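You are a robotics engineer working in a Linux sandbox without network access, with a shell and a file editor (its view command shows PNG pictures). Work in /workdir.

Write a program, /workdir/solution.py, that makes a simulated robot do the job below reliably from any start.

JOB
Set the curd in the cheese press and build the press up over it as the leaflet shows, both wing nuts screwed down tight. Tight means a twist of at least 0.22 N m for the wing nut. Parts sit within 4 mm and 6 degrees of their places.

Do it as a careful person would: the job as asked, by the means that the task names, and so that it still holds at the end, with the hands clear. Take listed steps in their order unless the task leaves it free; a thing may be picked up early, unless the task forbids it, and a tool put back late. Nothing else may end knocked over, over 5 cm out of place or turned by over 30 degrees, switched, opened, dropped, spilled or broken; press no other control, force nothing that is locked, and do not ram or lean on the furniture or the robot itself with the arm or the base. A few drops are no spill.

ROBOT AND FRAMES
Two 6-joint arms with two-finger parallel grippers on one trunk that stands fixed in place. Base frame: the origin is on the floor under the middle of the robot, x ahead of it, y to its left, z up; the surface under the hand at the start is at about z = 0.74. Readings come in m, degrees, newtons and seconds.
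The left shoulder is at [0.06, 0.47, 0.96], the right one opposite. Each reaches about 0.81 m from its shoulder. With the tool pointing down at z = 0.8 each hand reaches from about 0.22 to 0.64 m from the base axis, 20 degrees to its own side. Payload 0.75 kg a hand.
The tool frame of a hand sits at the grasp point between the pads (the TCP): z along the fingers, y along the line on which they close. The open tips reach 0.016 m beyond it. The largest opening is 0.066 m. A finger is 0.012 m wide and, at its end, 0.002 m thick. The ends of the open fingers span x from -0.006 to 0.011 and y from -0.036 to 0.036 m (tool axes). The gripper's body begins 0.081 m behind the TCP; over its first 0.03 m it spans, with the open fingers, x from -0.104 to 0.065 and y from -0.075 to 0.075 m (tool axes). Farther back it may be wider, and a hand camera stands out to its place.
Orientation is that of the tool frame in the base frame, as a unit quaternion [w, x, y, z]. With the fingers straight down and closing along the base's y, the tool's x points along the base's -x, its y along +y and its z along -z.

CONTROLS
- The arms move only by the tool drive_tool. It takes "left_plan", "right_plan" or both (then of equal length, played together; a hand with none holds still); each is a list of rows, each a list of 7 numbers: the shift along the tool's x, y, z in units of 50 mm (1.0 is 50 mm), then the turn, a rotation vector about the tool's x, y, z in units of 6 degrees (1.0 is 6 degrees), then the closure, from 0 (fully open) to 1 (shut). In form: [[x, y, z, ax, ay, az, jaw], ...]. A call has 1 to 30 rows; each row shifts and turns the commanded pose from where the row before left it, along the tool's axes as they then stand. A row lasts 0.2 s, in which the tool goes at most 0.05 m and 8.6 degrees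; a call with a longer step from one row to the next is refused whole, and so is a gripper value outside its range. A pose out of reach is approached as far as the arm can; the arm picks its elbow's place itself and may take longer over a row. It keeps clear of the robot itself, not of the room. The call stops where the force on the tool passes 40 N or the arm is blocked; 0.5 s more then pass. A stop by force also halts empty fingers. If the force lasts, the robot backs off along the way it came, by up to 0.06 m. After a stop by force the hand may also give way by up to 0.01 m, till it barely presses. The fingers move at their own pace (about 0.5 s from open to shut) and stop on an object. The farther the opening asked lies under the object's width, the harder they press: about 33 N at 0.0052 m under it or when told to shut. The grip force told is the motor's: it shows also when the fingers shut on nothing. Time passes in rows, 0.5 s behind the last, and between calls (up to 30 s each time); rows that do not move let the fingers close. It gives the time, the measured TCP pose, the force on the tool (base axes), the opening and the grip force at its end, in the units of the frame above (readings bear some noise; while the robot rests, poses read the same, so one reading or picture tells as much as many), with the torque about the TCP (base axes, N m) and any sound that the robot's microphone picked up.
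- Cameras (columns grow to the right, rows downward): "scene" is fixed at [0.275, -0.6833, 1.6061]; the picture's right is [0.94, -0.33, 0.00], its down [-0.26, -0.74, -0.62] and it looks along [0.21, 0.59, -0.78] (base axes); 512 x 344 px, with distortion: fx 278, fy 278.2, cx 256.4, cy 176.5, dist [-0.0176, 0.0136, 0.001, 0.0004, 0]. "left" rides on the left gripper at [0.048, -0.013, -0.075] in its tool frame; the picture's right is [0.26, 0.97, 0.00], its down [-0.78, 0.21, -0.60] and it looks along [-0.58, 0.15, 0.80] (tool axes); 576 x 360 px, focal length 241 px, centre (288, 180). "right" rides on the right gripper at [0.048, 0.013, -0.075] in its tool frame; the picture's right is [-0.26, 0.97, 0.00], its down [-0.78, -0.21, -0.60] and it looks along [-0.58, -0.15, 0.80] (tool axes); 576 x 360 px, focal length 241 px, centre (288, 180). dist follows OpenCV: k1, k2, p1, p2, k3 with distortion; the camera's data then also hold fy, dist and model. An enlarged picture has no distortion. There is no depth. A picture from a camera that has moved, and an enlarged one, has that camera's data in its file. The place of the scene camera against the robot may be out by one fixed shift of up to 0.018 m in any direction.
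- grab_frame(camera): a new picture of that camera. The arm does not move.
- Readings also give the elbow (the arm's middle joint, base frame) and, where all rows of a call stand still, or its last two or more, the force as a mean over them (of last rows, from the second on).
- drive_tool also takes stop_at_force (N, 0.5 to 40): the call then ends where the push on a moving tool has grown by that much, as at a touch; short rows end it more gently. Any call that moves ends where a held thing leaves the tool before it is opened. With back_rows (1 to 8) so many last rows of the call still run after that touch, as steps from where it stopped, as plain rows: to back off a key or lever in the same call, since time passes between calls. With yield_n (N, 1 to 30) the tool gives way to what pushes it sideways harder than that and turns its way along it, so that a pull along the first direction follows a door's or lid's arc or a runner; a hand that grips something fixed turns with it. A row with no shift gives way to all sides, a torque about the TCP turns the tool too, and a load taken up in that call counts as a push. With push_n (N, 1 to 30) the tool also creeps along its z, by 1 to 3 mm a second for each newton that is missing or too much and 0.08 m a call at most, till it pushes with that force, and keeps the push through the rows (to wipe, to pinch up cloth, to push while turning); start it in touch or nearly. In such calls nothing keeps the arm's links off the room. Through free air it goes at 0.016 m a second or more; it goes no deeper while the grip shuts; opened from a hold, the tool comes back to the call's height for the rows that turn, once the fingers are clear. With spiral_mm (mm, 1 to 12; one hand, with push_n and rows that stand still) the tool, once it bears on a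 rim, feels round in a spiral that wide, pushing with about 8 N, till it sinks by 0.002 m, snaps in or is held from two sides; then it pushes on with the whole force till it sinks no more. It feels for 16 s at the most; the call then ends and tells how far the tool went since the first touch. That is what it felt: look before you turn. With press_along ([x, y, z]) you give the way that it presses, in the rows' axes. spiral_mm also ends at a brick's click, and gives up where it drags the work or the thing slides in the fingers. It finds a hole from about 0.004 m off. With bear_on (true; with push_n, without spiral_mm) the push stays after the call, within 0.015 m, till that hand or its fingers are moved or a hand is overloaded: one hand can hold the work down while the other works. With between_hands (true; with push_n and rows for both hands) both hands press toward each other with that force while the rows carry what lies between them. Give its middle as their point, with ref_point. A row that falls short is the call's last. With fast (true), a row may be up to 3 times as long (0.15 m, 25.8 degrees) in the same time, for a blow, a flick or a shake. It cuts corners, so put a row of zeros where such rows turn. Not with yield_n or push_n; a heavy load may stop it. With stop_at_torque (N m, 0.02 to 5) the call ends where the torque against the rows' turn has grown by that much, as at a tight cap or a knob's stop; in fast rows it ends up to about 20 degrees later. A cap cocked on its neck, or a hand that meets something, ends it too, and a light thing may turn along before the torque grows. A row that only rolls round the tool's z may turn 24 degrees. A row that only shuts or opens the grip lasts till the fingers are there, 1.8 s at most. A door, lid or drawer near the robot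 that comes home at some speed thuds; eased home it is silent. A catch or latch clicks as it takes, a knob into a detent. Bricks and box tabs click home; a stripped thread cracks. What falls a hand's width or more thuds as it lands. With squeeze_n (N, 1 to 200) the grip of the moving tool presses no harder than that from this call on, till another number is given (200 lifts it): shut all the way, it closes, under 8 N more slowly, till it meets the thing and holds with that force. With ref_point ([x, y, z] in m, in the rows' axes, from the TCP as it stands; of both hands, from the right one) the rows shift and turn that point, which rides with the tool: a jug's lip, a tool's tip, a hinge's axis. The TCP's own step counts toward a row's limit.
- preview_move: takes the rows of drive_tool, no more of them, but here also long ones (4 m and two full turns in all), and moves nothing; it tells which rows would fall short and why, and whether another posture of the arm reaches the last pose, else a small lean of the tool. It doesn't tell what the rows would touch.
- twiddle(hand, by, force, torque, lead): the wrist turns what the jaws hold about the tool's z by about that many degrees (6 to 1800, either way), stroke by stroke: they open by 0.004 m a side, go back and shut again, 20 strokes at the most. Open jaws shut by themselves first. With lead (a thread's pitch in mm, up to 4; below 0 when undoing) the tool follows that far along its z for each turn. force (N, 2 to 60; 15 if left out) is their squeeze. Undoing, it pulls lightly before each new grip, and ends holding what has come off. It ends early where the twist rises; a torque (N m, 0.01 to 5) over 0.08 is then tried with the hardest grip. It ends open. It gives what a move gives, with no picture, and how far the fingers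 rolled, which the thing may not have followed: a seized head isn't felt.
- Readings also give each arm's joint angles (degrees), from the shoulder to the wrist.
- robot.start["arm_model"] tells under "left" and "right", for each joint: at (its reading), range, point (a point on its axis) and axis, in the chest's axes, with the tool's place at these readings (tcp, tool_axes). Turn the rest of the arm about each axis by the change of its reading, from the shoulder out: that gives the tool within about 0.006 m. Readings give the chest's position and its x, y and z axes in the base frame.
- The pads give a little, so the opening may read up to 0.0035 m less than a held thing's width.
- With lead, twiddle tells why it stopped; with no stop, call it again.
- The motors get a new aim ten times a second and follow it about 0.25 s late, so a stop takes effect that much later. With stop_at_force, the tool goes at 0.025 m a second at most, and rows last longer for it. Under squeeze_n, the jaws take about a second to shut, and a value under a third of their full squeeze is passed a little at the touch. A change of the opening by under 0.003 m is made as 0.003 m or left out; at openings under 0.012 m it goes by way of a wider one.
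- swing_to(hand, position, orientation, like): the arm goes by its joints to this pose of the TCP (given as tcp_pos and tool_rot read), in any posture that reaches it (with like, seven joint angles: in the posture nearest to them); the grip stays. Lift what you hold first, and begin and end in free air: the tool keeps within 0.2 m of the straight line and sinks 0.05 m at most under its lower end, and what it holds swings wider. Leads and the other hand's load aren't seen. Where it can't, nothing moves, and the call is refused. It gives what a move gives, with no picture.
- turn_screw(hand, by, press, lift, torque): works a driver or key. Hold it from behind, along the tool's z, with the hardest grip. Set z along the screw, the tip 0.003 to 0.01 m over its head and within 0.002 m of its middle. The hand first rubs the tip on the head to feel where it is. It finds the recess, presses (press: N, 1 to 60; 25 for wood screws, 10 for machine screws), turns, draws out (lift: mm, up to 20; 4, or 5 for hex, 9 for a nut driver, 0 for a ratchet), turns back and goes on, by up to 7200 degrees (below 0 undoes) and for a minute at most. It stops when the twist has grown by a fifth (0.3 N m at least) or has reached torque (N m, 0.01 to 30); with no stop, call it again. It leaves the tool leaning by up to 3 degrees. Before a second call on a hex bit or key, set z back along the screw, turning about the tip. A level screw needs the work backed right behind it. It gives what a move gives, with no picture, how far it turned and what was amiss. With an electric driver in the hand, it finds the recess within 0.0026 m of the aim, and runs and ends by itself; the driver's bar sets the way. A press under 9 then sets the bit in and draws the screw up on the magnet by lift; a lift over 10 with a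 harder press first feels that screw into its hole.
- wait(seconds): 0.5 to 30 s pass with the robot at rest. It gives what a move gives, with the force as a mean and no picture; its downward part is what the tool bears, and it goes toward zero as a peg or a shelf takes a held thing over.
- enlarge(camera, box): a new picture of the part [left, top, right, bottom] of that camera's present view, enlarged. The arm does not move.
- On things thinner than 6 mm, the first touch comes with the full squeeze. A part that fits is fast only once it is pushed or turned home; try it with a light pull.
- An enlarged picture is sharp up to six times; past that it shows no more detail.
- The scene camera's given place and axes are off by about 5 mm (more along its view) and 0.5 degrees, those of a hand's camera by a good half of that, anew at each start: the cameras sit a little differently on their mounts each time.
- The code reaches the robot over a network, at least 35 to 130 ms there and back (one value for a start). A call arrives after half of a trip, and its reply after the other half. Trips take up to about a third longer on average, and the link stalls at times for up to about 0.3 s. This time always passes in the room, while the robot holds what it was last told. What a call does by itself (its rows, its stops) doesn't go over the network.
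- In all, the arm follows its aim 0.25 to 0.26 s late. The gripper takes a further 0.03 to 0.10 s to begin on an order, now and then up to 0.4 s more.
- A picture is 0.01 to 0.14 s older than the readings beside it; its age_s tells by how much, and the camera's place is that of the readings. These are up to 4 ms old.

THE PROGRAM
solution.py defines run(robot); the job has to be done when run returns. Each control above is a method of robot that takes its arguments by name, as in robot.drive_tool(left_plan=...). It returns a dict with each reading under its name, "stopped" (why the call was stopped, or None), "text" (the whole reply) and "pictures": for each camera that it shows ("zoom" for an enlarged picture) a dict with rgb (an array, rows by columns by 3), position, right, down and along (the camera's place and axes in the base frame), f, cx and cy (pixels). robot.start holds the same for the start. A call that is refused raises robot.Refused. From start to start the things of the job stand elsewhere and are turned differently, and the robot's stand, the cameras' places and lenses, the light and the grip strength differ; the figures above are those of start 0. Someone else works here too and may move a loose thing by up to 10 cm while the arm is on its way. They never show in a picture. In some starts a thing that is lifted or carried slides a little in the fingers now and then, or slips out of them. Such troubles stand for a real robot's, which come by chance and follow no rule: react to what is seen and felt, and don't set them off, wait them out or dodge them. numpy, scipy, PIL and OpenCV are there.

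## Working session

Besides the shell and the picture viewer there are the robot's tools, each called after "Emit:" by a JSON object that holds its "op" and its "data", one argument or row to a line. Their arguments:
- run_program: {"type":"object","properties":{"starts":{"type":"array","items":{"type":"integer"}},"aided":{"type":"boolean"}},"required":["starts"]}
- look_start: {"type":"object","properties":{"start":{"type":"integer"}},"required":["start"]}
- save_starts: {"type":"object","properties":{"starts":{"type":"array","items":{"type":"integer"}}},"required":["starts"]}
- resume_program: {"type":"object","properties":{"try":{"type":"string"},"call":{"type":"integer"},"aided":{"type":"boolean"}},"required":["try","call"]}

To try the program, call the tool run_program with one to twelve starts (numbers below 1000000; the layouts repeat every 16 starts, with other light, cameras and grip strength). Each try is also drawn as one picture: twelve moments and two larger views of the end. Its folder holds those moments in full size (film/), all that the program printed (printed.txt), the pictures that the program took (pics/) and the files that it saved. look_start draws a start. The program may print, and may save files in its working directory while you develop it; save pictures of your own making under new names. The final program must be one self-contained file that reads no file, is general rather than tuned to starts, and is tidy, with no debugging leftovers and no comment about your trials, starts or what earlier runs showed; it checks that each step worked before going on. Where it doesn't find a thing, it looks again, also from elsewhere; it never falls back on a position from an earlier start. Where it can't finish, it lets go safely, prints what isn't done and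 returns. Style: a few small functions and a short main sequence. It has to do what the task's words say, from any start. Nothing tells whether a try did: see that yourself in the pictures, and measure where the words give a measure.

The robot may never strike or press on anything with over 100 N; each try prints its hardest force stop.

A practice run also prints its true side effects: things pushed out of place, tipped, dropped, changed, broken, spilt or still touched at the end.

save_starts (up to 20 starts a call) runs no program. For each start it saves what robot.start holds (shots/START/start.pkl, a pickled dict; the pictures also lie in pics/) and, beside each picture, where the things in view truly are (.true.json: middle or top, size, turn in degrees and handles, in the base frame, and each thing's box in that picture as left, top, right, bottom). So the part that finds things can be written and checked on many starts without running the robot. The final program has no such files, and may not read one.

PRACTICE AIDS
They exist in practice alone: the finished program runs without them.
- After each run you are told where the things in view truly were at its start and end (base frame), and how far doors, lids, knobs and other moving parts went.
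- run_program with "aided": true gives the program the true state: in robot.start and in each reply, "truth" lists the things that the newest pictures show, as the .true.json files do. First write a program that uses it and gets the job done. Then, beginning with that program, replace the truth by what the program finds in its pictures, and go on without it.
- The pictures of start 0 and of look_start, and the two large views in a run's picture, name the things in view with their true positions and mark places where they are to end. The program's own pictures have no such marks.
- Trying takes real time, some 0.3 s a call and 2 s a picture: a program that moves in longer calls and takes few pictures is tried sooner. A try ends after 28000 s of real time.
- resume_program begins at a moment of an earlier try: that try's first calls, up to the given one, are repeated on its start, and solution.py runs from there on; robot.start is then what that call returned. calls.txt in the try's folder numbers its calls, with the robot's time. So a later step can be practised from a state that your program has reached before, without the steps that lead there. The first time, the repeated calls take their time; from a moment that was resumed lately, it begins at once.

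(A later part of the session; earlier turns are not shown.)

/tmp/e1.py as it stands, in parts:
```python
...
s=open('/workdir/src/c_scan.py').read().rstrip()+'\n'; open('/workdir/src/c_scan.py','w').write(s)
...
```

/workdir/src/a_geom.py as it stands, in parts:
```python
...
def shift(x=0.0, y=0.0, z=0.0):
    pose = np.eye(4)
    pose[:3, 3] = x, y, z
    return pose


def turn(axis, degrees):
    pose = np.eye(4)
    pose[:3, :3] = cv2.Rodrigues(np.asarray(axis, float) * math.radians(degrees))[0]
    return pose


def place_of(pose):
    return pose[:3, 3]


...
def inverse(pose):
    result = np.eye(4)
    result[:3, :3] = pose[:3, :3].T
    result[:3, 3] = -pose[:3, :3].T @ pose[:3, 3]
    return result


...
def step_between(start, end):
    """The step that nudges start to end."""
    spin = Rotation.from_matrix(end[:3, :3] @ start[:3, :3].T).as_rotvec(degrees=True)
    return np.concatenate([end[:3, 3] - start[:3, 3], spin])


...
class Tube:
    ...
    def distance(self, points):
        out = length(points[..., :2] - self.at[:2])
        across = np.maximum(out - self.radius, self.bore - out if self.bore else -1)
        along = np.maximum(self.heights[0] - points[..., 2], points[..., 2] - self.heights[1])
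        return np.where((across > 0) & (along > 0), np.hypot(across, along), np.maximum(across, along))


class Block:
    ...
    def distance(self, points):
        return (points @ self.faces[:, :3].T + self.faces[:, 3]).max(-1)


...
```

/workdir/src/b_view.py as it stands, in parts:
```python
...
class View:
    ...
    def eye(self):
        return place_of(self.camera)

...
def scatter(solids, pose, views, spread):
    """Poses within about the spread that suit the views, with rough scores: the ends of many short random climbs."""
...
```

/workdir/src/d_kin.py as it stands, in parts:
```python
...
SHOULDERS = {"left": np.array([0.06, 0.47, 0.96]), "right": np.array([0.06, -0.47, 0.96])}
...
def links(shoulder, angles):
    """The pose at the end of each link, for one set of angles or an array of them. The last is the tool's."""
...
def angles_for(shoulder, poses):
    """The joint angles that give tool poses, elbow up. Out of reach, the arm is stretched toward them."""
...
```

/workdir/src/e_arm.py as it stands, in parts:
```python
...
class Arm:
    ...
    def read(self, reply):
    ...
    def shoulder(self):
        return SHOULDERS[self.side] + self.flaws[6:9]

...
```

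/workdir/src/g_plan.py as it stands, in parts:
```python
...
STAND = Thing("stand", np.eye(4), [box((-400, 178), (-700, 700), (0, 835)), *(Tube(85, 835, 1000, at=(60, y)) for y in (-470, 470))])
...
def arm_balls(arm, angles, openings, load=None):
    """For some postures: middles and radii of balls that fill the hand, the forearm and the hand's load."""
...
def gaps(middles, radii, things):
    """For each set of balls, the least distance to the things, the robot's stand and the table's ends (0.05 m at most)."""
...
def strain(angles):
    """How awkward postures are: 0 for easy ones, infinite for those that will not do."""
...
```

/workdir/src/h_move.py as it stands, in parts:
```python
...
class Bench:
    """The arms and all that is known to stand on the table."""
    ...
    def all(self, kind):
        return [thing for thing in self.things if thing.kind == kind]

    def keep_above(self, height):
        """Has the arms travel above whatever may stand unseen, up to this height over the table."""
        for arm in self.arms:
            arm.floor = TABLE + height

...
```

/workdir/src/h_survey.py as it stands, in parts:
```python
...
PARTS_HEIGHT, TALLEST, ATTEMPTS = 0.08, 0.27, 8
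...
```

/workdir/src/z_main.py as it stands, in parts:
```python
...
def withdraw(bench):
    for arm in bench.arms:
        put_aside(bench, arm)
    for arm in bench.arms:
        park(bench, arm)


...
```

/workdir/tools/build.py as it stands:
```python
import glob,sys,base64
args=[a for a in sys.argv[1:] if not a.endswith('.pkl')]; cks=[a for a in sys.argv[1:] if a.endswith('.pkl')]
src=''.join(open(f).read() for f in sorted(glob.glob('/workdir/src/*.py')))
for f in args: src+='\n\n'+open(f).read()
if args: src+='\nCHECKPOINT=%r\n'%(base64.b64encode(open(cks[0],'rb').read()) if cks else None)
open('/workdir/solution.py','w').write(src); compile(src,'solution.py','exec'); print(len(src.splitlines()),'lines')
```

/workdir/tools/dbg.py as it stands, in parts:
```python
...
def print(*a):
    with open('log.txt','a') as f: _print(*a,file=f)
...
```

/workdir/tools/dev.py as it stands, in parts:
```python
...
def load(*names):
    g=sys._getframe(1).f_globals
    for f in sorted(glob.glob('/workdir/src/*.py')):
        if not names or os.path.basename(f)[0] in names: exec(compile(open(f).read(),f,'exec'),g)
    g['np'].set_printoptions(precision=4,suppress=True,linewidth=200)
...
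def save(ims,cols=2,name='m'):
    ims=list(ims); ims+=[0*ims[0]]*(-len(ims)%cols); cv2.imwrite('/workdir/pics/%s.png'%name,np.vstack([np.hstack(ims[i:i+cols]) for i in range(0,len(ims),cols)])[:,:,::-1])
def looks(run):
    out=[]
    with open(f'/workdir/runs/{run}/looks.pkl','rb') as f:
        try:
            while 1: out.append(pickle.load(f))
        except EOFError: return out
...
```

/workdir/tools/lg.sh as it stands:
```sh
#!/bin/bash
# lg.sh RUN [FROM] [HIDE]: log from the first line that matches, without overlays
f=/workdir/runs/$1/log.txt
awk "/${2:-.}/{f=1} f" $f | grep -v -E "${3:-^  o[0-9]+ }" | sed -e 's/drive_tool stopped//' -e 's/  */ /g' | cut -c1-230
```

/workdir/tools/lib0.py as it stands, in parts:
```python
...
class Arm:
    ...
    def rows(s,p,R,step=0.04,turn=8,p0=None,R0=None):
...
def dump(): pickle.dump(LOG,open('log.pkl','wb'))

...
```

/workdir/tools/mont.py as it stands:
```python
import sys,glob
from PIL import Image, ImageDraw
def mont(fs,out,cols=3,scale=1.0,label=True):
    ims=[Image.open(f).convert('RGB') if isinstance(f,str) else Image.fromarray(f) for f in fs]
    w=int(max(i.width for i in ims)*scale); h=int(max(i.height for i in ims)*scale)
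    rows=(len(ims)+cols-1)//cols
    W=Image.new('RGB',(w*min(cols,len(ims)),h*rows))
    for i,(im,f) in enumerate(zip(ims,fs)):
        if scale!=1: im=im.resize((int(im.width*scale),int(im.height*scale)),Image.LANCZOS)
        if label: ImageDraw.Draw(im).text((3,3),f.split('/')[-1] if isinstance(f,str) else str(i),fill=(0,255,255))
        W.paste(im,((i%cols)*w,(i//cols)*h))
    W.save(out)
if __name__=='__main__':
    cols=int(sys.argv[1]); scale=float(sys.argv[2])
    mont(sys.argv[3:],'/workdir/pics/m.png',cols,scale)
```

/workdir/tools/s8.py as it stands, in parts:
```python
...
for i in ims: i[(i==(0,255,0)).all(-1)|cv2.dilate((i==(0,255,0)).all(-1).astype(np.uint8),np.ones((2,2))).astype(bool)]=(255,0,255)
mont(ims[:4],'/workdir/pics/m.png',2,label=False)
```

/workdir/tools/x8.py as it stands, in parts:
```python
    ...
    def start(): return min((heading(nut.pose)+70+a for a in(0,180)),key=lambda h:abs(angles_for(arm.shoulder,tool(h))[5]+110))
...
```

```bash
cd /workdir; cat runs/036_start41/out.txt | cut -c1-1500
```

```text
[ 26.37   8.72 140.09 -11.81  37.57 132.57] [ 0.23 -0.41  0.81]
[ 25.99  10.51 141.21 -12.72  34.81 133.53] [ 0.23 -0.41  0.8 ] None {'stopped': None, 'time': 1059.6} time: 1059.6
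left_tcp_pos: [0.117, 0.2733, 1.0949]
left_tool_rot: [0.005, 0.627, 0.779, 0.02]
left_force: [-0.1, -0.6, -0.5]
left_torque: [-0.02, 0.02, 0.04]
left_opening: 0.0548
left_grasp_force: 0.1
left_joint angles: [76.1, -28.2, 0.0, 110.1, -2.3, 99.0, -2.0]
left_elbow: [0.0392, 0.557, 1.2532]
right_tcp_pos: [0.2307, -0.4147, 0.7994]
right_tool_rot: [0.047, 0.745, 0.663, -0.066]
right_force: [0.4, 1.0, 2.8]
right_torque: [0.06, -0.03, 0.01]
right_opening: 0.0659
right_grasp_force: 0.0
right_joint angles: [26.0, -0.8, 0.0, 152.5, -12.6, 34.8, 133.4]
right_elbow: [0.1098, -0.4458, 1.2613]
right hand out of reach, approached as far as the arm can: row 2 (row 2: the arm would meet the robot
[ 25.95  10.73 141.28 -12.68  35.11 133.71] [ 0.23 -0.42  0.8 ] None {'stopped': None, 'time': 1060.4} time: 1060.4
left_tcp_pos: [0.117, 0.2733, 1.095]
left_tool_rot: [0.005, 0.627, 0.779, 0.02]
left_force: [0.1, 0.9, 0.7]
left_torque: [-0.01, -0.01, 0.06]
left_opening: 0.0548
left_grasp_force: 0.1
left_joint angles: [76.1, -28.2, 0.0, 110.1, -2.3, 99.0, -2.0]
left_elbow: [0.0392, 0.557, 1.2532]
right_tcp_pos: [0.2288, -0.4159, 0.7987]
right_tool_rot: [0.046, 0.746, 0.661, -0.071]
right_force: [0.4, -0.2, 1.4]
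right_torque: [0.07, -0.08, 0.04]
right_opening: 0.0659
right_grasp_force: 0.1
right_joint angles: [26.0, -0.5, 0.0, 152.5, -12.7, 35.1, 133.7]
right_elbow: [0.111, -0.445, 1.261]
right hand out of reach, approached as far as the arm can: row 1 (row 1: the arm would meet the robot's bo
[ 25.95  10.44 141.31 -12.8   35.23 133.62] [ 0.23 -0.42  0.8 ] stopped in row 2 (right hand): the arm was blocked (arm near the robot's body); the commanded pose is now the measured one {'stopped': "stopped in row 2 (right hand): the arm was blocked (arm near the robot's body); the commanded pose is now the measured one", 'time': 1061.2, 'stops so far': 1, 'stopped in row 2 (right hand)': "the arm was blocked (arm near the robot's body); the commanded pose is now the measured one"} time: 1061.2
left_tcp_pos: [0.117, 0.2733, 1.095]
left_tool_rot: [0.005, 0.627, 0.779, 0.02]
left_force: [0.1, -0.1, 0.1]
left_torque: [-0.02, 0.01, 0.03]
left_opening: 0.0548
left_grasp_force: 0.1
left_joint angles: [76.1, -28.2, 0.0, 110.1, -2.3, 99.0, -2.0]
left_elbow: [0.0392, 0.557, 1.2532]
right_tcp_pos: [0.2291, -0.4161, 0.7996]
right_tool_rot: [0.047, 0.745, 0.662, -0.07]
right_force: [0.8, 0.5, 1.2]
right_torque: [-0.04, 0.1, -0.01]
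right_opening: 0.0659
right_grasp_force: 0.0
right_joint angles: [26.0, -0.7, 0.0, 152.5, -12.7, 35.2, 133.7]
right_elbow: [0.1099, -0.4461, 1.2608]
right hand out of reach, approached as far as the arm can: row 2 (row 2: the arm would meet the robot's b
{'stopped': None, 'text': "right hand would fall short: row 1, 2, 3, 4 (row 1: the arm would meet the robot's body; short by 0.014 m and 0.0 degrees; no clear posture reaches the last pose from here; it does with the tool turned by [2.0, 15.0, -2.0] degrees about the base axes)", 'right hand would fall short': "row 1, 2, 3, 4 (row 1: the arm would meet the robot's body; short by 0.014 m and 0.0 degrees; no clear posture reaches the last pose from here; it does with the tool turned by [2.0, 15.0, -2.0] degrees about the base axes)"}
{'stopped': None, 'text': 'every row is in reach', 'every row is in reach': ''}
```

```bash
cd /workdir; cat > tools/x20.py <<'E'
def run(robot):
    bench=Bench(robot); out=[]; rng=np.random.default_rng(robot.start['left_tcp_pos'].__hash__() if 0 else 3)
    bench.keep_above(TALLEST); withdraw(bench)
    while len(out)<500:
        arm=bench.arms[len(out)%2]; s=np.sign(arm.shoulder[1])
        low=shift(rng.uniform(.19,.29),s*rng.uniform(-.05,.6),.745)@turn(Z,rng.uniform(0,360))@turn(Y,rng.uniform(0,50)*rng.uniform()**.5)@turn(X,180)@turn(Z,rng.uniform(0,360))
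        P=np.array([shift(0,0,h)@low for h in np.r_[.2,np.arange(.15,-.001,-.006)]]); q=angles_for(arm.shoulder,P)
        if not np.isfinite(strain(q)).all(): continue
        m,r=arm_balls(arm,q,.045); g=gaps(m,r,[])
        if g[-1]>.045 or g[1]<.03: continue
        mid=links(arm.shoulder,np.linspace(arm.readings,q[0],4))[-1]
        path=[*mid,*P[1:]]; rows=[]
        for a,b in zip(path,path[1:]):
            st=step_between(np.eye(4),inverse(a)@b); rows.append([float(v) for v in(*st[:3]/.05,*st[3:]/6,1-.045/.066)])
        try: t=robot.preview_move(**{arm.side+'_plan':rows})['text']
        except robot.Refused as e: t='REFUSED %s'%e
        out.append((arm.side,P,t))
    pickle.dump(out,open('pv.pkl','wb'))
E
python3 tools/build.py tools/dbg.py tools/x20.py
```

```text
2008 lines
```

Emit:
{"op": "run_program", "data": {
  "starts": [41],
  "aided": true
}}

```text
start 41: the program ran to its end; ended at 41 s after 505 calls; force stops 0; side effects: none; picture: runs/037_start41/film.png
truly, at the start (base frame, m): press base middle [0.358, -0.09, 0.857], turned -97.0 degrees; whey dish middle [0.336, 0.141, 0.752], turned -88.0 degrees; curd hoop middle [0.569, 0.178, 0.777], turned 17.0 degrees; round follower middle [0.323, 0.324, 0.756], turned -149.0 degrees; pusher block middle [0.567, 0.06, 0.762], turned -168.0 degrees; cross bar middle [0.232, -0.419, 0.749], turned -91.0 degrees; coil spring middle [0.506, -0.293, 0.76], turned 95.0 degrees; coil spring middle [0.409, -0.534, 0.76], turned 14.0 degrees; cross bar middle [0.304, -0.427, 0.749], turned -90.0 degrees; brass washer middle [0.436, -0.398, 0.757], turned -90.0 degrees; brass washer middle [0.436, -0.453, 0.757], turned -90.0 degrees; wing nut middle [0.352, -0.5, 0.748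], turned -91.0 degrees; wing nut middle [0.383, -0.396, 0.756], turned 176.0 degrees; press parts board middle [0.411, -0.378, 0.751], turned -90.0 degrees; leaflet middle [0.651, -0.388, 0.873], turned -97.0 degrees
truly, at the end (base frame, m): press base middle [0.358, -0.09, 0.857], turned -97.0 degrees; whey dish middle [0.336, 0.141, 0.752], turned -88.0 degrees; curd hoop middle [0.569, 0.178, 0.777], turned 17.0 degrees; round follower middle [0.323, 0.324, 0.756], turned -149.0 degrees; pusher block middle [0.567, 0.06, 0.762], turned -168.0 degrees; cross bar middle [0.232, -0.419, 0.749], turned -91.0 degrees; coil spring middle [0.506, -0.293, 0.76], turned 95.0 degrees; coil spring middle [0.409, -0.534, 0.76], turned 14.0 degrees; cross bar middle [0.304, -0.427, 0.749], turned -90.0 degrees; brass washer middle [0.436, -0.398, 0.757], turned -90.0 degrees; brass washer middle [0.436, -0.453, 0.757], turned -90.0 degrees; wing nut middle [0.352, -0.5, 0.748], turned -91.0 degrees; wing nut middle [0.383, -0.396, 0.756], turned 176.0 degrees
```

```bash
cd /workdir; cat > tools/h11.py <<'E'
from dev import *
import re,collections
load()
D=pickle.load(open('runs/037_start41/pv.pkl','rb'))
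print(collections.Counter(re.sub(r'[-\d.,]+ ?','',t)[:110] for _,_,t in D).most_common(8))
class A: pass
R=[]
for side,P,t in D:
    arm=A(); arm.side=side; arm.shoulder=SHOULDERS[side]
    m=re.search(r'short: row (\d+)',t); k=int(m[1])-4+1 if m else None   # index in P
    if k is not None and k<2: continue
    pose=P[k] if k else P[-1]; q=angles_for(arm.shoulder,pose[None]); mid,r=arm_balls(arm,q,.045)
    d=[s.distance(mid[0])-r for s in STAND.solids]; slab=d[0]; cyl=np.minimum(d[1],d[2])
    R.append((k is not None,slab.min()*1e3,cyl.min()*1e3,slab.argmin(),cyl.argmin(),*place_of(pose),q[0,2],t[t.find('('):][:50]))
hit=[r for r in R if r[0]]; free=[r for r in R if not r[0]]; print(len(hit),len(free))
import matplotlib; matplotlib.use('Agg'); import matplotlib.pyplot as plt
f,ax=plt.subplots(1,2,figsize=(12,5))
for S,c in((free,'g'),(hit,'r')):
    ax[0].scatter([r[1] for r in S],[r[2] for r in S],c=c,s=8); ax[1].scatter([abs(r[6]) for r in S],[r[1] for r in S],c=c,s=8)
ax[0].set_xlabel('slab gap'); ax[0].set_ylabel('cyl gap'); ax[0].set_ylim(-20,150); ax[1].set_xlabel('|y|'); plt.savefig('pics/m.png')
E
python3 tools/h11.py
```

```text
[('every row is in reach', 257), ("left hand would fall short: row (row : the arm would meet the robot's body; short by m and degrees; no clear p", 125), ("right hand would fall short: row (row : the arm would meet the robot's body; short by m and degrees; no clear ", 117), ("left hand would fall short: row (row : the arm would meet the robot's body; short by m and degrees; another po", 1)]
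243 257Traceback (most recent call last):
  File "/workdir/tools/h11.py", line 16, in <module>
    import matplotlib; matplotlib.use('Agg'); import matplotlib.pyplot as plt
    ^^^^^^^^^^^^^^^^^
ModuleNotFoundError: No module named 'matplotlib'
```

```bash
cd /workdir; python3 - <<'E'
s=open('tools/h11.py').read(); s=s[:s.index('import matplotlib')]+'''
im=np.full((500,1300,3),255,np.uint8)
for S,c in((free,(0,160,0)),(hit,(255,0,0))):
    for r in S:
        cv2.circle(im,(int(150+r[1]*5),int(400-min(r[2],125)*3)),2,c,-1); cv2.circle(im,(int(660+abs(r[6])*1000),int(400-r[1]*5)),2,c,-1)
for v in range(-20,90,10):
    cv2.putText(im,str(v),(140+v*5,495),0,.4,(0,0,0)); cv2.putText(im,str(v),(625,404-v*5),0,.4,(0,0,0)); cv2.line(im,(650,400-v*5),(1300,400-v*5),(220,220,220))
for v in range(-20,130,20): cv2.putText(im,str(v),(2,404-v*3),0,.4,(0,0,0))
for v in range(0,650,100): cv2.putText(im,str(v),(650+v,495),0,.4,(0,0,0))
save([im],1)
'''
open('tools/h11.py','w').write(s)
E
python3 tools/h11.py >/dev/null
```

```text
(no output)
```

View /workdir/pics/m.png

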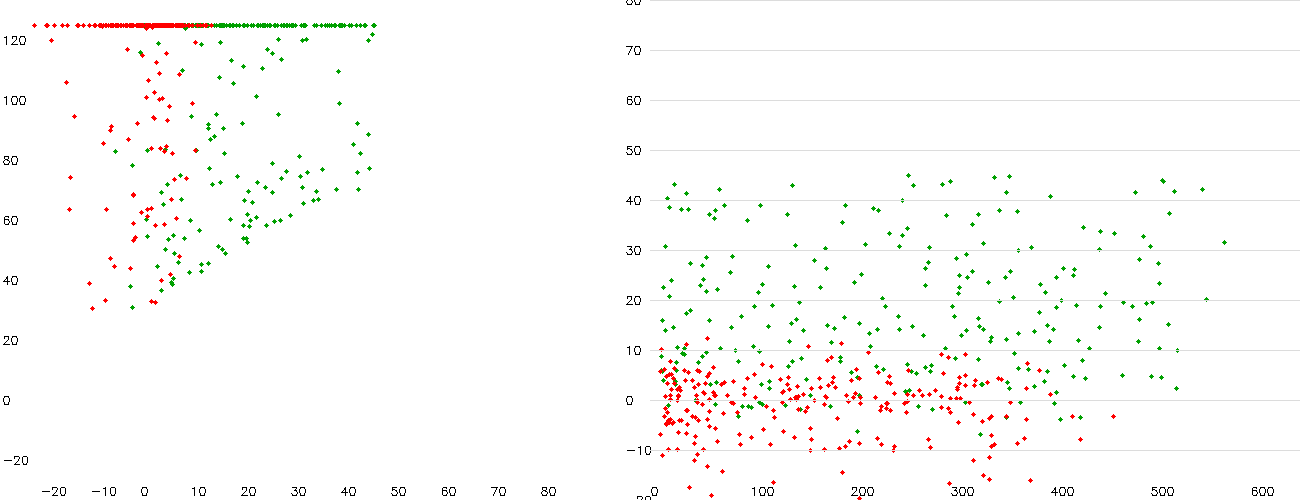

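```bash
cd /workdir; cat > /tmp/q.py <<'E'
import sys; sys.path.insert(0,'/workdir/tools')
from dev import *
load()
class A: side='right'; shoulder=SHOULDERS['right']
for q in ([25.99,10.51,141.21,-12.72,34.81,133.53],[26,14,141.8,-13,31,134]):
    q=np.array([q]); mid,r=arm_balls(A,q,.066); d=[s.distance(mid[0])-r for s in STAND.solids]
    print(links(A.shoulder,q)[-1][0,:3,3],[(x.min()*1e3).round() for x in d],[mid[0][x.argmin()] for x in d], links(A.shoulder,q)[3][0,:3,3])
L=[L for L in looks('035_start41') if L['call']==532][0]; print(L['arms'][1]['flaws'])
D=pickle.load(open('runs/037_start41/pv.pkl','rb'))
for side,P,t in D:
    q=angles_for(SHOULDERS[side],P[-1])
    if q[2]>134 and abs(P[-1][1,3])>.36:
        A.side=side; A.shoulder=SHOULDERS[side]; import re; m=re.search(r'short: row (\d+)',t); k=int(m[1])-3 if m else -1; q=angles_for(A.shoulder,P[k]); mid,r=arm_balls(A,q[None],.045)
        print(k,place_of(P[k]).round(3),q.round(),[int((s.distance(mid[0])-r).min()*1e3) for s in STAND.solids[:2]])
E
python3 /tmp/q.py | head -50
```

```text
[ 0.2307 -0.4147  0.7994] [np.float64(-4.0), np.float64(28.0), np.float64(742.0)] [array([ 0.1824, -0.415 ,  0.8407]), array([ 0.1701, -0.4051,  0.8963]), array([ 0.2521, -0.3548,  0.8691])] [ 0.2379 -0.3833  0.9965]
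[ 0.2281 -0.4138  0.7859] [np.float64(-8.0), np.float64(26.0), np.float64(741.0)] [array([ 0.1821, -0.3974,  0.8381]), array([ 0.1684, -0.405 ,  0.8834]), array([ 0.25  , -0.3542,  0.8558])] [ 0.237  -0.3837  0.9831]
[ 0.41    0.2627 -0.4841 -1.7581 -0.125  -3.2283 -0.0001 -0.0008 -0.0007 -0.0014 -0.0001 -0.0016 -0.2056 -0.0095 -0.0286]
-1 [ 0.269 -0.463  0.745] [   3.   27.  136.   -4.   22. -123.] [19, 61]
26 [0.276 0.366 0.745] [-35.  29. 134.  37.  20. 137.] [-3, 682]
20 [0.239 0.379 0.781] [-28.  15. 141.   1.  24.  48.] [5, 680]
-1 [0.223 0.423 0.745] [-12.  30. 135.  -7.  33.  40.] [7, 754]
-1 [ 0.261 -0.462  0.745] [   5.   26.  139.   -8.   18. -125.] [4, 48]
24 [ 0.234 -0.371  0.757] [ 33.  22. 141. -11.  18.  43.] [-16, 63]
-1 [0.278 0.492 0.745] [  -1.   26.  139.   30.   14. -147.] [19, 825]
-1 [ 0.273 -0.388  0.745] [ -4.  32. 142.  90.  29. -13.] [5, 45]
-1 [0.227 0.4   0.745] [-29.  26. 140.  16.  22. -71.] [-3, 717]
-1 [0.271 0.491 0.745] [  4.  26. 140.   7.  12. -29.] [30, 822]
-1 [0.269 0.479 0.745] [  2.  26. 140.   2.  14. -96.] [11, 822]
-1 [0.25  0.5   0.745] [ -11.   31.  136.   38.   32. -166.] [10, 800]
-1 [ 0.266 -0.381  0.745] [ 19.  28. 135.  14.  20. -25.] [23, 70]
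-1 [ 0.271 -0.395  0.745] [  22.   27.  138.  -11.   15. -105.] [0, 60]
-1 [0.272 0.486 0.745] [ -7.  27. 140.  48.  17. -29.] [19, 796]
-1 [0.251 0.361 0.745] [-22.  27. 138. -30.  17. 110.] [0, 678]
-1 [0.25  0.385 0.745] [-23.  26. 139.  -4.  15.  27.] [3, 718]
-1 [0.279 0.368 0.745] [-38.  30. 135.  51.  21.   5.] [6, 646]
-1 [ 0.251 -0.416  0.745] [  7.  27. 139.  26.  21.   2.] [18, 66]
13 [0.225 0.39  0.823] [-45.   5. 142.  27.  41.  15.] [1, 653]
23 [ 0.252 -0.413  0.763] [ 35.  27. 134. -32.  36. 153.] [-3, 53]
-1 [ 0.256 -0.414  0.745] [ 17.  26. 140.  -2.  15. -36.] [4, 54]
-1 [0.276 0.5   0.745] [  6.  27. 136.   5.  19. -80.] [23, 838]
24 [0.263 0.42  0.757] [-25.  22. 144.  56.  15. -15.] [-7, 712]
-1 [ 0.278 -0.565  0.745] [  6.  36. 139. -83.  36. 122.] [31, 75]
-1 [0.275 0.38  0.745] [ -24.   28.  134.    3.   18. -125.] [17, 729]
-1 [ 0.261 -0.405  0.745] [ 16.  26. 138.   9.  17. 111.] [6, 53]
-1 [ 0.275 -0.446  0.745] [  7.  26. 138.  -1.  15. 129.] [21, 60]
-1 [0.275 0.439 0.745] [  -9.   26.  139.    6.   14. -144.] [14, 774]
-1 [ 0.245 -0.42   0.745] [  18.   25.  143.  -11.   13. -106.] [-3, 30]
-1 [ 0.268 -0.472  0.745] [ -6.  26. 140.  21.  14.  20.] [18, 58]
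-1 [ 0.263 -0.402  0.745] [ -6.  32. 138.  61.  31. -98.] [19, 57]
-1 [0.277 0.518 0.745] [  11.   28.  134.    3.   22. -148.] [9, 847]
-1 [0.269 0.413 0.745] [-16.  27. 137.   4.  18. -65.] [24, 751]
-1 [0.274 0.403 0.745] [-17.  26. 138.  -4.  13. -23.] [26, 738]
-1 [ 0.269 -0.441  0.745] [  4.  27. 136.  12.  21.  73.] [18, 53]
-1 [ 0.288 -0.483  0.745] [  -3.   28.  135.   -0.   18. -107.] [32, 66]
-1 [ 0.258 -0.425  0.745] [ 13.  25. 141.  -0.  13.  70.] [4, 39]
-1 [ 0.241 -0.491  0.745] [-13.  28. 138.  13.  26. -33.] [4, 40]
-1 [ 0.273 -0.546  0.745] [ -5.  29. 137. -48.  22. -58.] [20, 59]
-1 [0.225 0.517 0.745] [ 15.  27. 140.   2.  24. -12.] [2, 847]
-1 [0.281 0.508 0.745] [ 11.  27. 136.  -4.  17. 151.] [15, 824]
-1 [ 0.288 -0.514  0.745] [  1.  28. 139. -63.  16.  85.] [41, 70]
-1 [0.261 0.499 0.745] [ 11.  28. 136.  -6.  24. -26.] [27, 843]
-1 [0.253 0.479 0.745] [  8.  26. 139. -15.  20. -18.] [16, 825]
-1 [0.241 0.501 0.745] [   2.   26.  141.   22.   21. -154.] [4, 819]
16 [0.233 0.367 0.805] [ -42.   11.  139.   20.   34. -117.] [2, 684]
```

```bash
cd /workdir; tools/lg.sh 035_start44 "PLAN washer" "picked| o[0-9]+ base|close base|examined base" | head -90 | cut -c1-190
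```

```text
PLAN washer [ 486. -311. 16.] tilt 4 yaw 0 right lean 50 [-7. 0. 12.] final call 730
 o198 washer match 0.53 step [-0.94 0.22 -0.04 -0.04 -0.05 0.13] call 734
 o199 washer match 0.43 step [ 0.09 -0.53 0.11 -0.03 -0.04 0.09] call 736
 o200 washer match 0.85 step [-0.16 -0.31 0.01 2.95 -1.57 0.1 ] call 742
 SOUND call 743 ['heard: thud, thud']
 o203 washer match 0.84 step [-0.03 0.02 0.02 0.17 0.22 -0. ] call 748
 mouth [-1.25 -2.34 -1.69] q [57. 63. 19. -5. 51. 6.]
 o204 washer match 0.74 step [ 0. -0.01 -0. 0.07 0.13 0. ] call 754
 sink 223.2 [-0.65 -0.26 -0.3 0.19 0.24] F [11.8 18.4 0. ] m 0.74 o204 call 754
 o208 washer match 0.79 step [-0.77 -0.13 0.48 -0.27 0.3 -0. ] call 764
 sighted washer foot 213.6 [ 95. -0.4 213.5] tilt 0.4 o208
 TRUTH [0.369, 0.171] -22.0 spring[94, -1, 155]/0 bar[0, -1, 195]/0 washer[94, -1, 213]/0 t 1532
PLAN washer [ 486. -366. 16.] tilt 1 yaw -0 right lean 50 [-7. 0. 12.] final call 765
 o209 washer match 0.03 step [ 0.5 0.7 0.05 -0. 0. -0. ] call 769
TROUBLE the washer is not where it was call 769 in ['persist', 'fit_part', 'take', 'lost']
 o213 washer match 0.19 step [ 1.1 0.8 0.19 0.59 0.17 -0.01] call 788
 close washer [ 401. -417. 1.] -> ['washer 0.49 [ 402. -414. 4.] tilt 24 yaw -61'] call 788
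 o215 nut match 0.13 step [-2.22 -0.21 -0.53 1.57 2.18 0.13] call 794
 close nut [ 420. -450. 10.] -> ['washer 0.61 [ 405. -441. -0.] tilt 0 yaw -0'] call 794
 o217 nut match 0.04 step [ 4.15 -7.75 0.78 1.39 2.03 -0.63] call 798
 close nut [ 470. -630. 10.] -> ['nut 0.11 [ 474. -638. 1.] tilt 2 yaw -1'] call 798
 o219 nut match 0.07 step [ 5.95 -6.75 0.95 1.88 0.77 6.76] call 802
 close nut [ 525. -630. 10.] -> ['nut 0.19 [ 531. -637. 1.] tilt 2 yaw 7'] call 802
 o221 nut match 0.09 step [ -5.89 -12.08 3.37 1.96 -3.01 -1.48] call 806
 close nut [ 430. -625. 10.] -> ['spring 0.49 [ 385. -632. 5.] tilt 50 yaw 85'] call 806
 o223 nut match 0.06 step [-1.06 -3.28 0.75 -0.78 -0.26 -8.2 ] call 810
 close nut [ 425. -400. 18.] -> ['nut 0.91 [ 402. -425. 18.] tilt 89 yaw 97'] call 810
 o225 washer match 0.72 step [ 1.78 0.48 -0.21 0.11 0.05 0. ] call 822
 close washer [ 557. -174. 2.] -> ['washer 1.61 [ 558. -174. -0.] tilt 0 yaw -0'] call 822
SURVEY errors leaflet ?, board 298, nut 5, nut 7, washer 4 call 822 t 1683
PLAN washer [ 558. -174. -0.] tilt 0 yaw -0 right lean 10 [ 1. 0. 16.] via [ 0.3 -0.02 0.74] call 822
 o226 washer match 0.87 step [-1.07 -0.59 0.59 0.02 -0.15 -0.07] call 825
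 o227 washer match 0.87 step [-0.17 -0.19 0.09 -0.07 -0.02 -0.02] call 829
 o228 washer match 0.74 step [-0.04 0.01 0.36 -0.19 0.09 -0.01] call 835
 o230 washer match 0.85 step [ 1.74 1.74 0.03 0.56 1.65 -0. ] call 843
 close washer [300. -20. 1.] -> ['washer 1.91 [302. -18. 0.] tilt 2 yaw 0'] call 843
 examined washer True [302. -18. 0.] tilt 2 yaw 0 moved [2. 2. 0.] call 843
PLAN washer [302. -18. 0.] tilt 2 yaw 0 left lean 0 [ 4. 0. 14.] final call 843
 o231 washer match 0.77 step [-0.63 0.27 0.4 -0.02 -0.11 -0.02] call 847
 o232 washer match 0.75 step [-0.19 0.25 0.21 -0.03 -0.14 -0.02] call 851
 o233 washer match 0.79 step [-0.07 -0.13 -0.22 -1.39 -1.04 0.02] call 857
 o236 washer match 0.82 step [ 0.01 0.08 0.02 0.1 0.04 -0. ] call 863
 mouth [ 0.06 1.76 -0.37] q [-50. 11. 88. 0. 82. 3.]
 o237 washer match 0.82 step [-0.01 0.03 -0.02 0.32 0.23 -0. ] call 866
 sink 226.1 [ 0.17 -0.52 0.4 0.2 -0.1 ] F [ 0.3 -0.9 3.5] m 0.82 o237 call 866
 o238 washer match 0.77 step [-0.01 -0.01 -0.02 0.06 0.07 0. ] call 868
 sink 220.8 [ 0.42 -1.1 -0.11 0.16 0.06] F [ 1.7 -3.2 2.3] m 0.77 o238 call 868
 o242 washer match 0.84 step [-0.14 -0.8 0.05 -0.36 0.22 -0. ] call 876
 sighted washer foot 213.1 [-95.5 -0.8 213. ] tilt 0.4 o242
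 TRUTH [0.369, 0.171] -22.0 bar[0, -1, 195]/0 washer[94, -1, 213]/0 washer[-95, -1, 213]/180 t 1763
PLAN nut [ 393. -434. 9.] tilt 89 yaw 98 right lean 60 [-9. 0. 25.] final call 877
 o243 nut match 0.72 step [-0.69 0.28 -0.02 -0.02 0.05 -2.16] call 881
 o244 nut match 0.76 step [ 0.23 0.27 0.04 -0.02 0.08 0.13] call 884
 o245 nut match 0.65 step [ 0.03 -0.3 -0.06 -0.3 0.14 0.05] call 890
 o248 nut match 0.65 step [ 0.02 0. -0.04 -0.06 0.07 0.06] call 896
 mouth [-1.1 -1.63 0.34] q [ 53. 53. 43. 27. 28. -32.]
 o249 nut match 0.59 step [-0.12 -0.33 0.05 -1.32 0.5 0.1 ] call 899
 sink 232.8 [ 1.14 1.88 -0.63 0.36 0.01] F [1.4 0.9 7.1] m 0.59 o249 call 899
 o250 nut match 0.63 step [ 0. -0.07 -0.01 -0.33 0.15 0.09] call 903
 sink 230.2 [ 0.32 -0.46 -0.13 -0.15 -0.11] F [0.8 0.1 3. ] m 0.63 o250 call 903
 o251 nut match 0.61 step [ 0.03 0.04 -0. 0.11 0.03 0.09] call 905
 sink 226.9 [-0.61 0.34 0.34 -0.41 0.1 ] F [0.3 0.8 2.5] m 0.61 o251 call 905
 o255 nut match 0.59 step [-0.49 0.47 0.82 0.46 0.52 -3.88] call 914
 sighted nut foot 224.1 [ 95.1 0.2 223.8] tilt 0.7 o255
 TRUTH [0.369, 0.171] -22.0 washer[94, -1, 213]/0 washer[-95, -1, 213]/180 nut[95, 0, 223]/0 t 1811
PLAN nut [325. 33. 8.] tilt 89 yaw 59 left lean 90 [12. 0. 12.] final call 915
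 o256 nut match 0.45 step [ 2.76 -1.38 -0.02 -0.03 0.02 -0.49] call 918
 o257 nut match 0.22 step [ 0.27 -0.49 0.03 0.01 0.01 1.61] call 925
TROUBLE the nut is not where it was call 925 in ['persist', 'fit_part', 'take', 'lost']
 o261 nut match 0.13 step [ 2.87 -1.82 -0.21 0.91 -0.67 -3.51] call 942
 close nut [517. 105. 9.] -> ['spring 0.54 [494. 134. 33.] tilt 80 yaw -21'] call 942
 o263 nut match 0.11 step [-2.19 -6.51 1.91 -4.25 -5.69 -0.95] call 946
 close nut [330. 45. 10.] -> ['nut 1.17 [327. 31. 9.] tilt 90 yaw 158'] call 946
 o265 nut match 0.10 step [ 0.11 -4.38 0.23 1.88 -2.86 6.64] call 951
 close nut [330. 20. 10.] -> ['nut 1.54 [327. 31. 9.] tilt 90 yaw 158'] call 951
SURVEY errors leaflet ?, board 297, nut 2 call 951 t 1937
PLAN nut [327. 31. 9.] tilt 90 yaw 158 left lean 90 [12. 0. 12.] final call 951
 o266 nut match 0.62 step [ 0.03 0.98 -0.14 -0.04 0.01 -0.67] call 954
 o267 nut match 0.33 step [-0.16 -1.6 0.01 0.01 -0.01 0.93] call 961
 STOPPED call 963 stopped in row 4 (left hand): the force on the tool passed its limit a of 4 [0.3467, 0.0436, 0.7909] [52.8, 54.1, 0.0, 56.2, 8.5, 83.2, -58.9]
 STOPPED call 965 stopped in row 4 (left hand): the force on the tool passed its limit a of 4 [0.3465, 0.0433, 0.791] [52.7, 54.0, 0.0, 56.5, 8.9, 83.0, -58.9]
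TROUBLE the nut was missed by the fingers call 971 in ['persist', 'fit_part', 'take', 'lost']
 o271 nut match 0.17 step [ 0.43 0.74 0.17 -0.74 -0.86 1.42] call 988
 close nut [511. 89. 11.] -> ['nut 0.46 [503. 94. 8.] tilt 73 yaw 28'] call 988
 o273 nut match 0.11 step [-4.93 -2.02 0.36 -1.99 -0.65 3.49] call 992
 close nut [345. 40. 10.] -> ['nut 1.27 [339. 29. 9.] tilt 90 yaw 152'] call 992
 o275 nut match 0.05 step [-2.25 6.91 0.96 -1.68 -0.06 1.8 ] call 997
 close nut [340. -65. 10.] -> ['nut 0.32 [393. -69. 21.] tilt 143 yaw 33'] call 997
 o277 nut match 0.09 step [ 5.17 2.85 -0.78 0. -1.3 2.12] call 1002
 close nut [490. 50. 10.] -> ['nut 0.70 [455. 42. 35.] tilt 95 yaw -74'] call 1002
```

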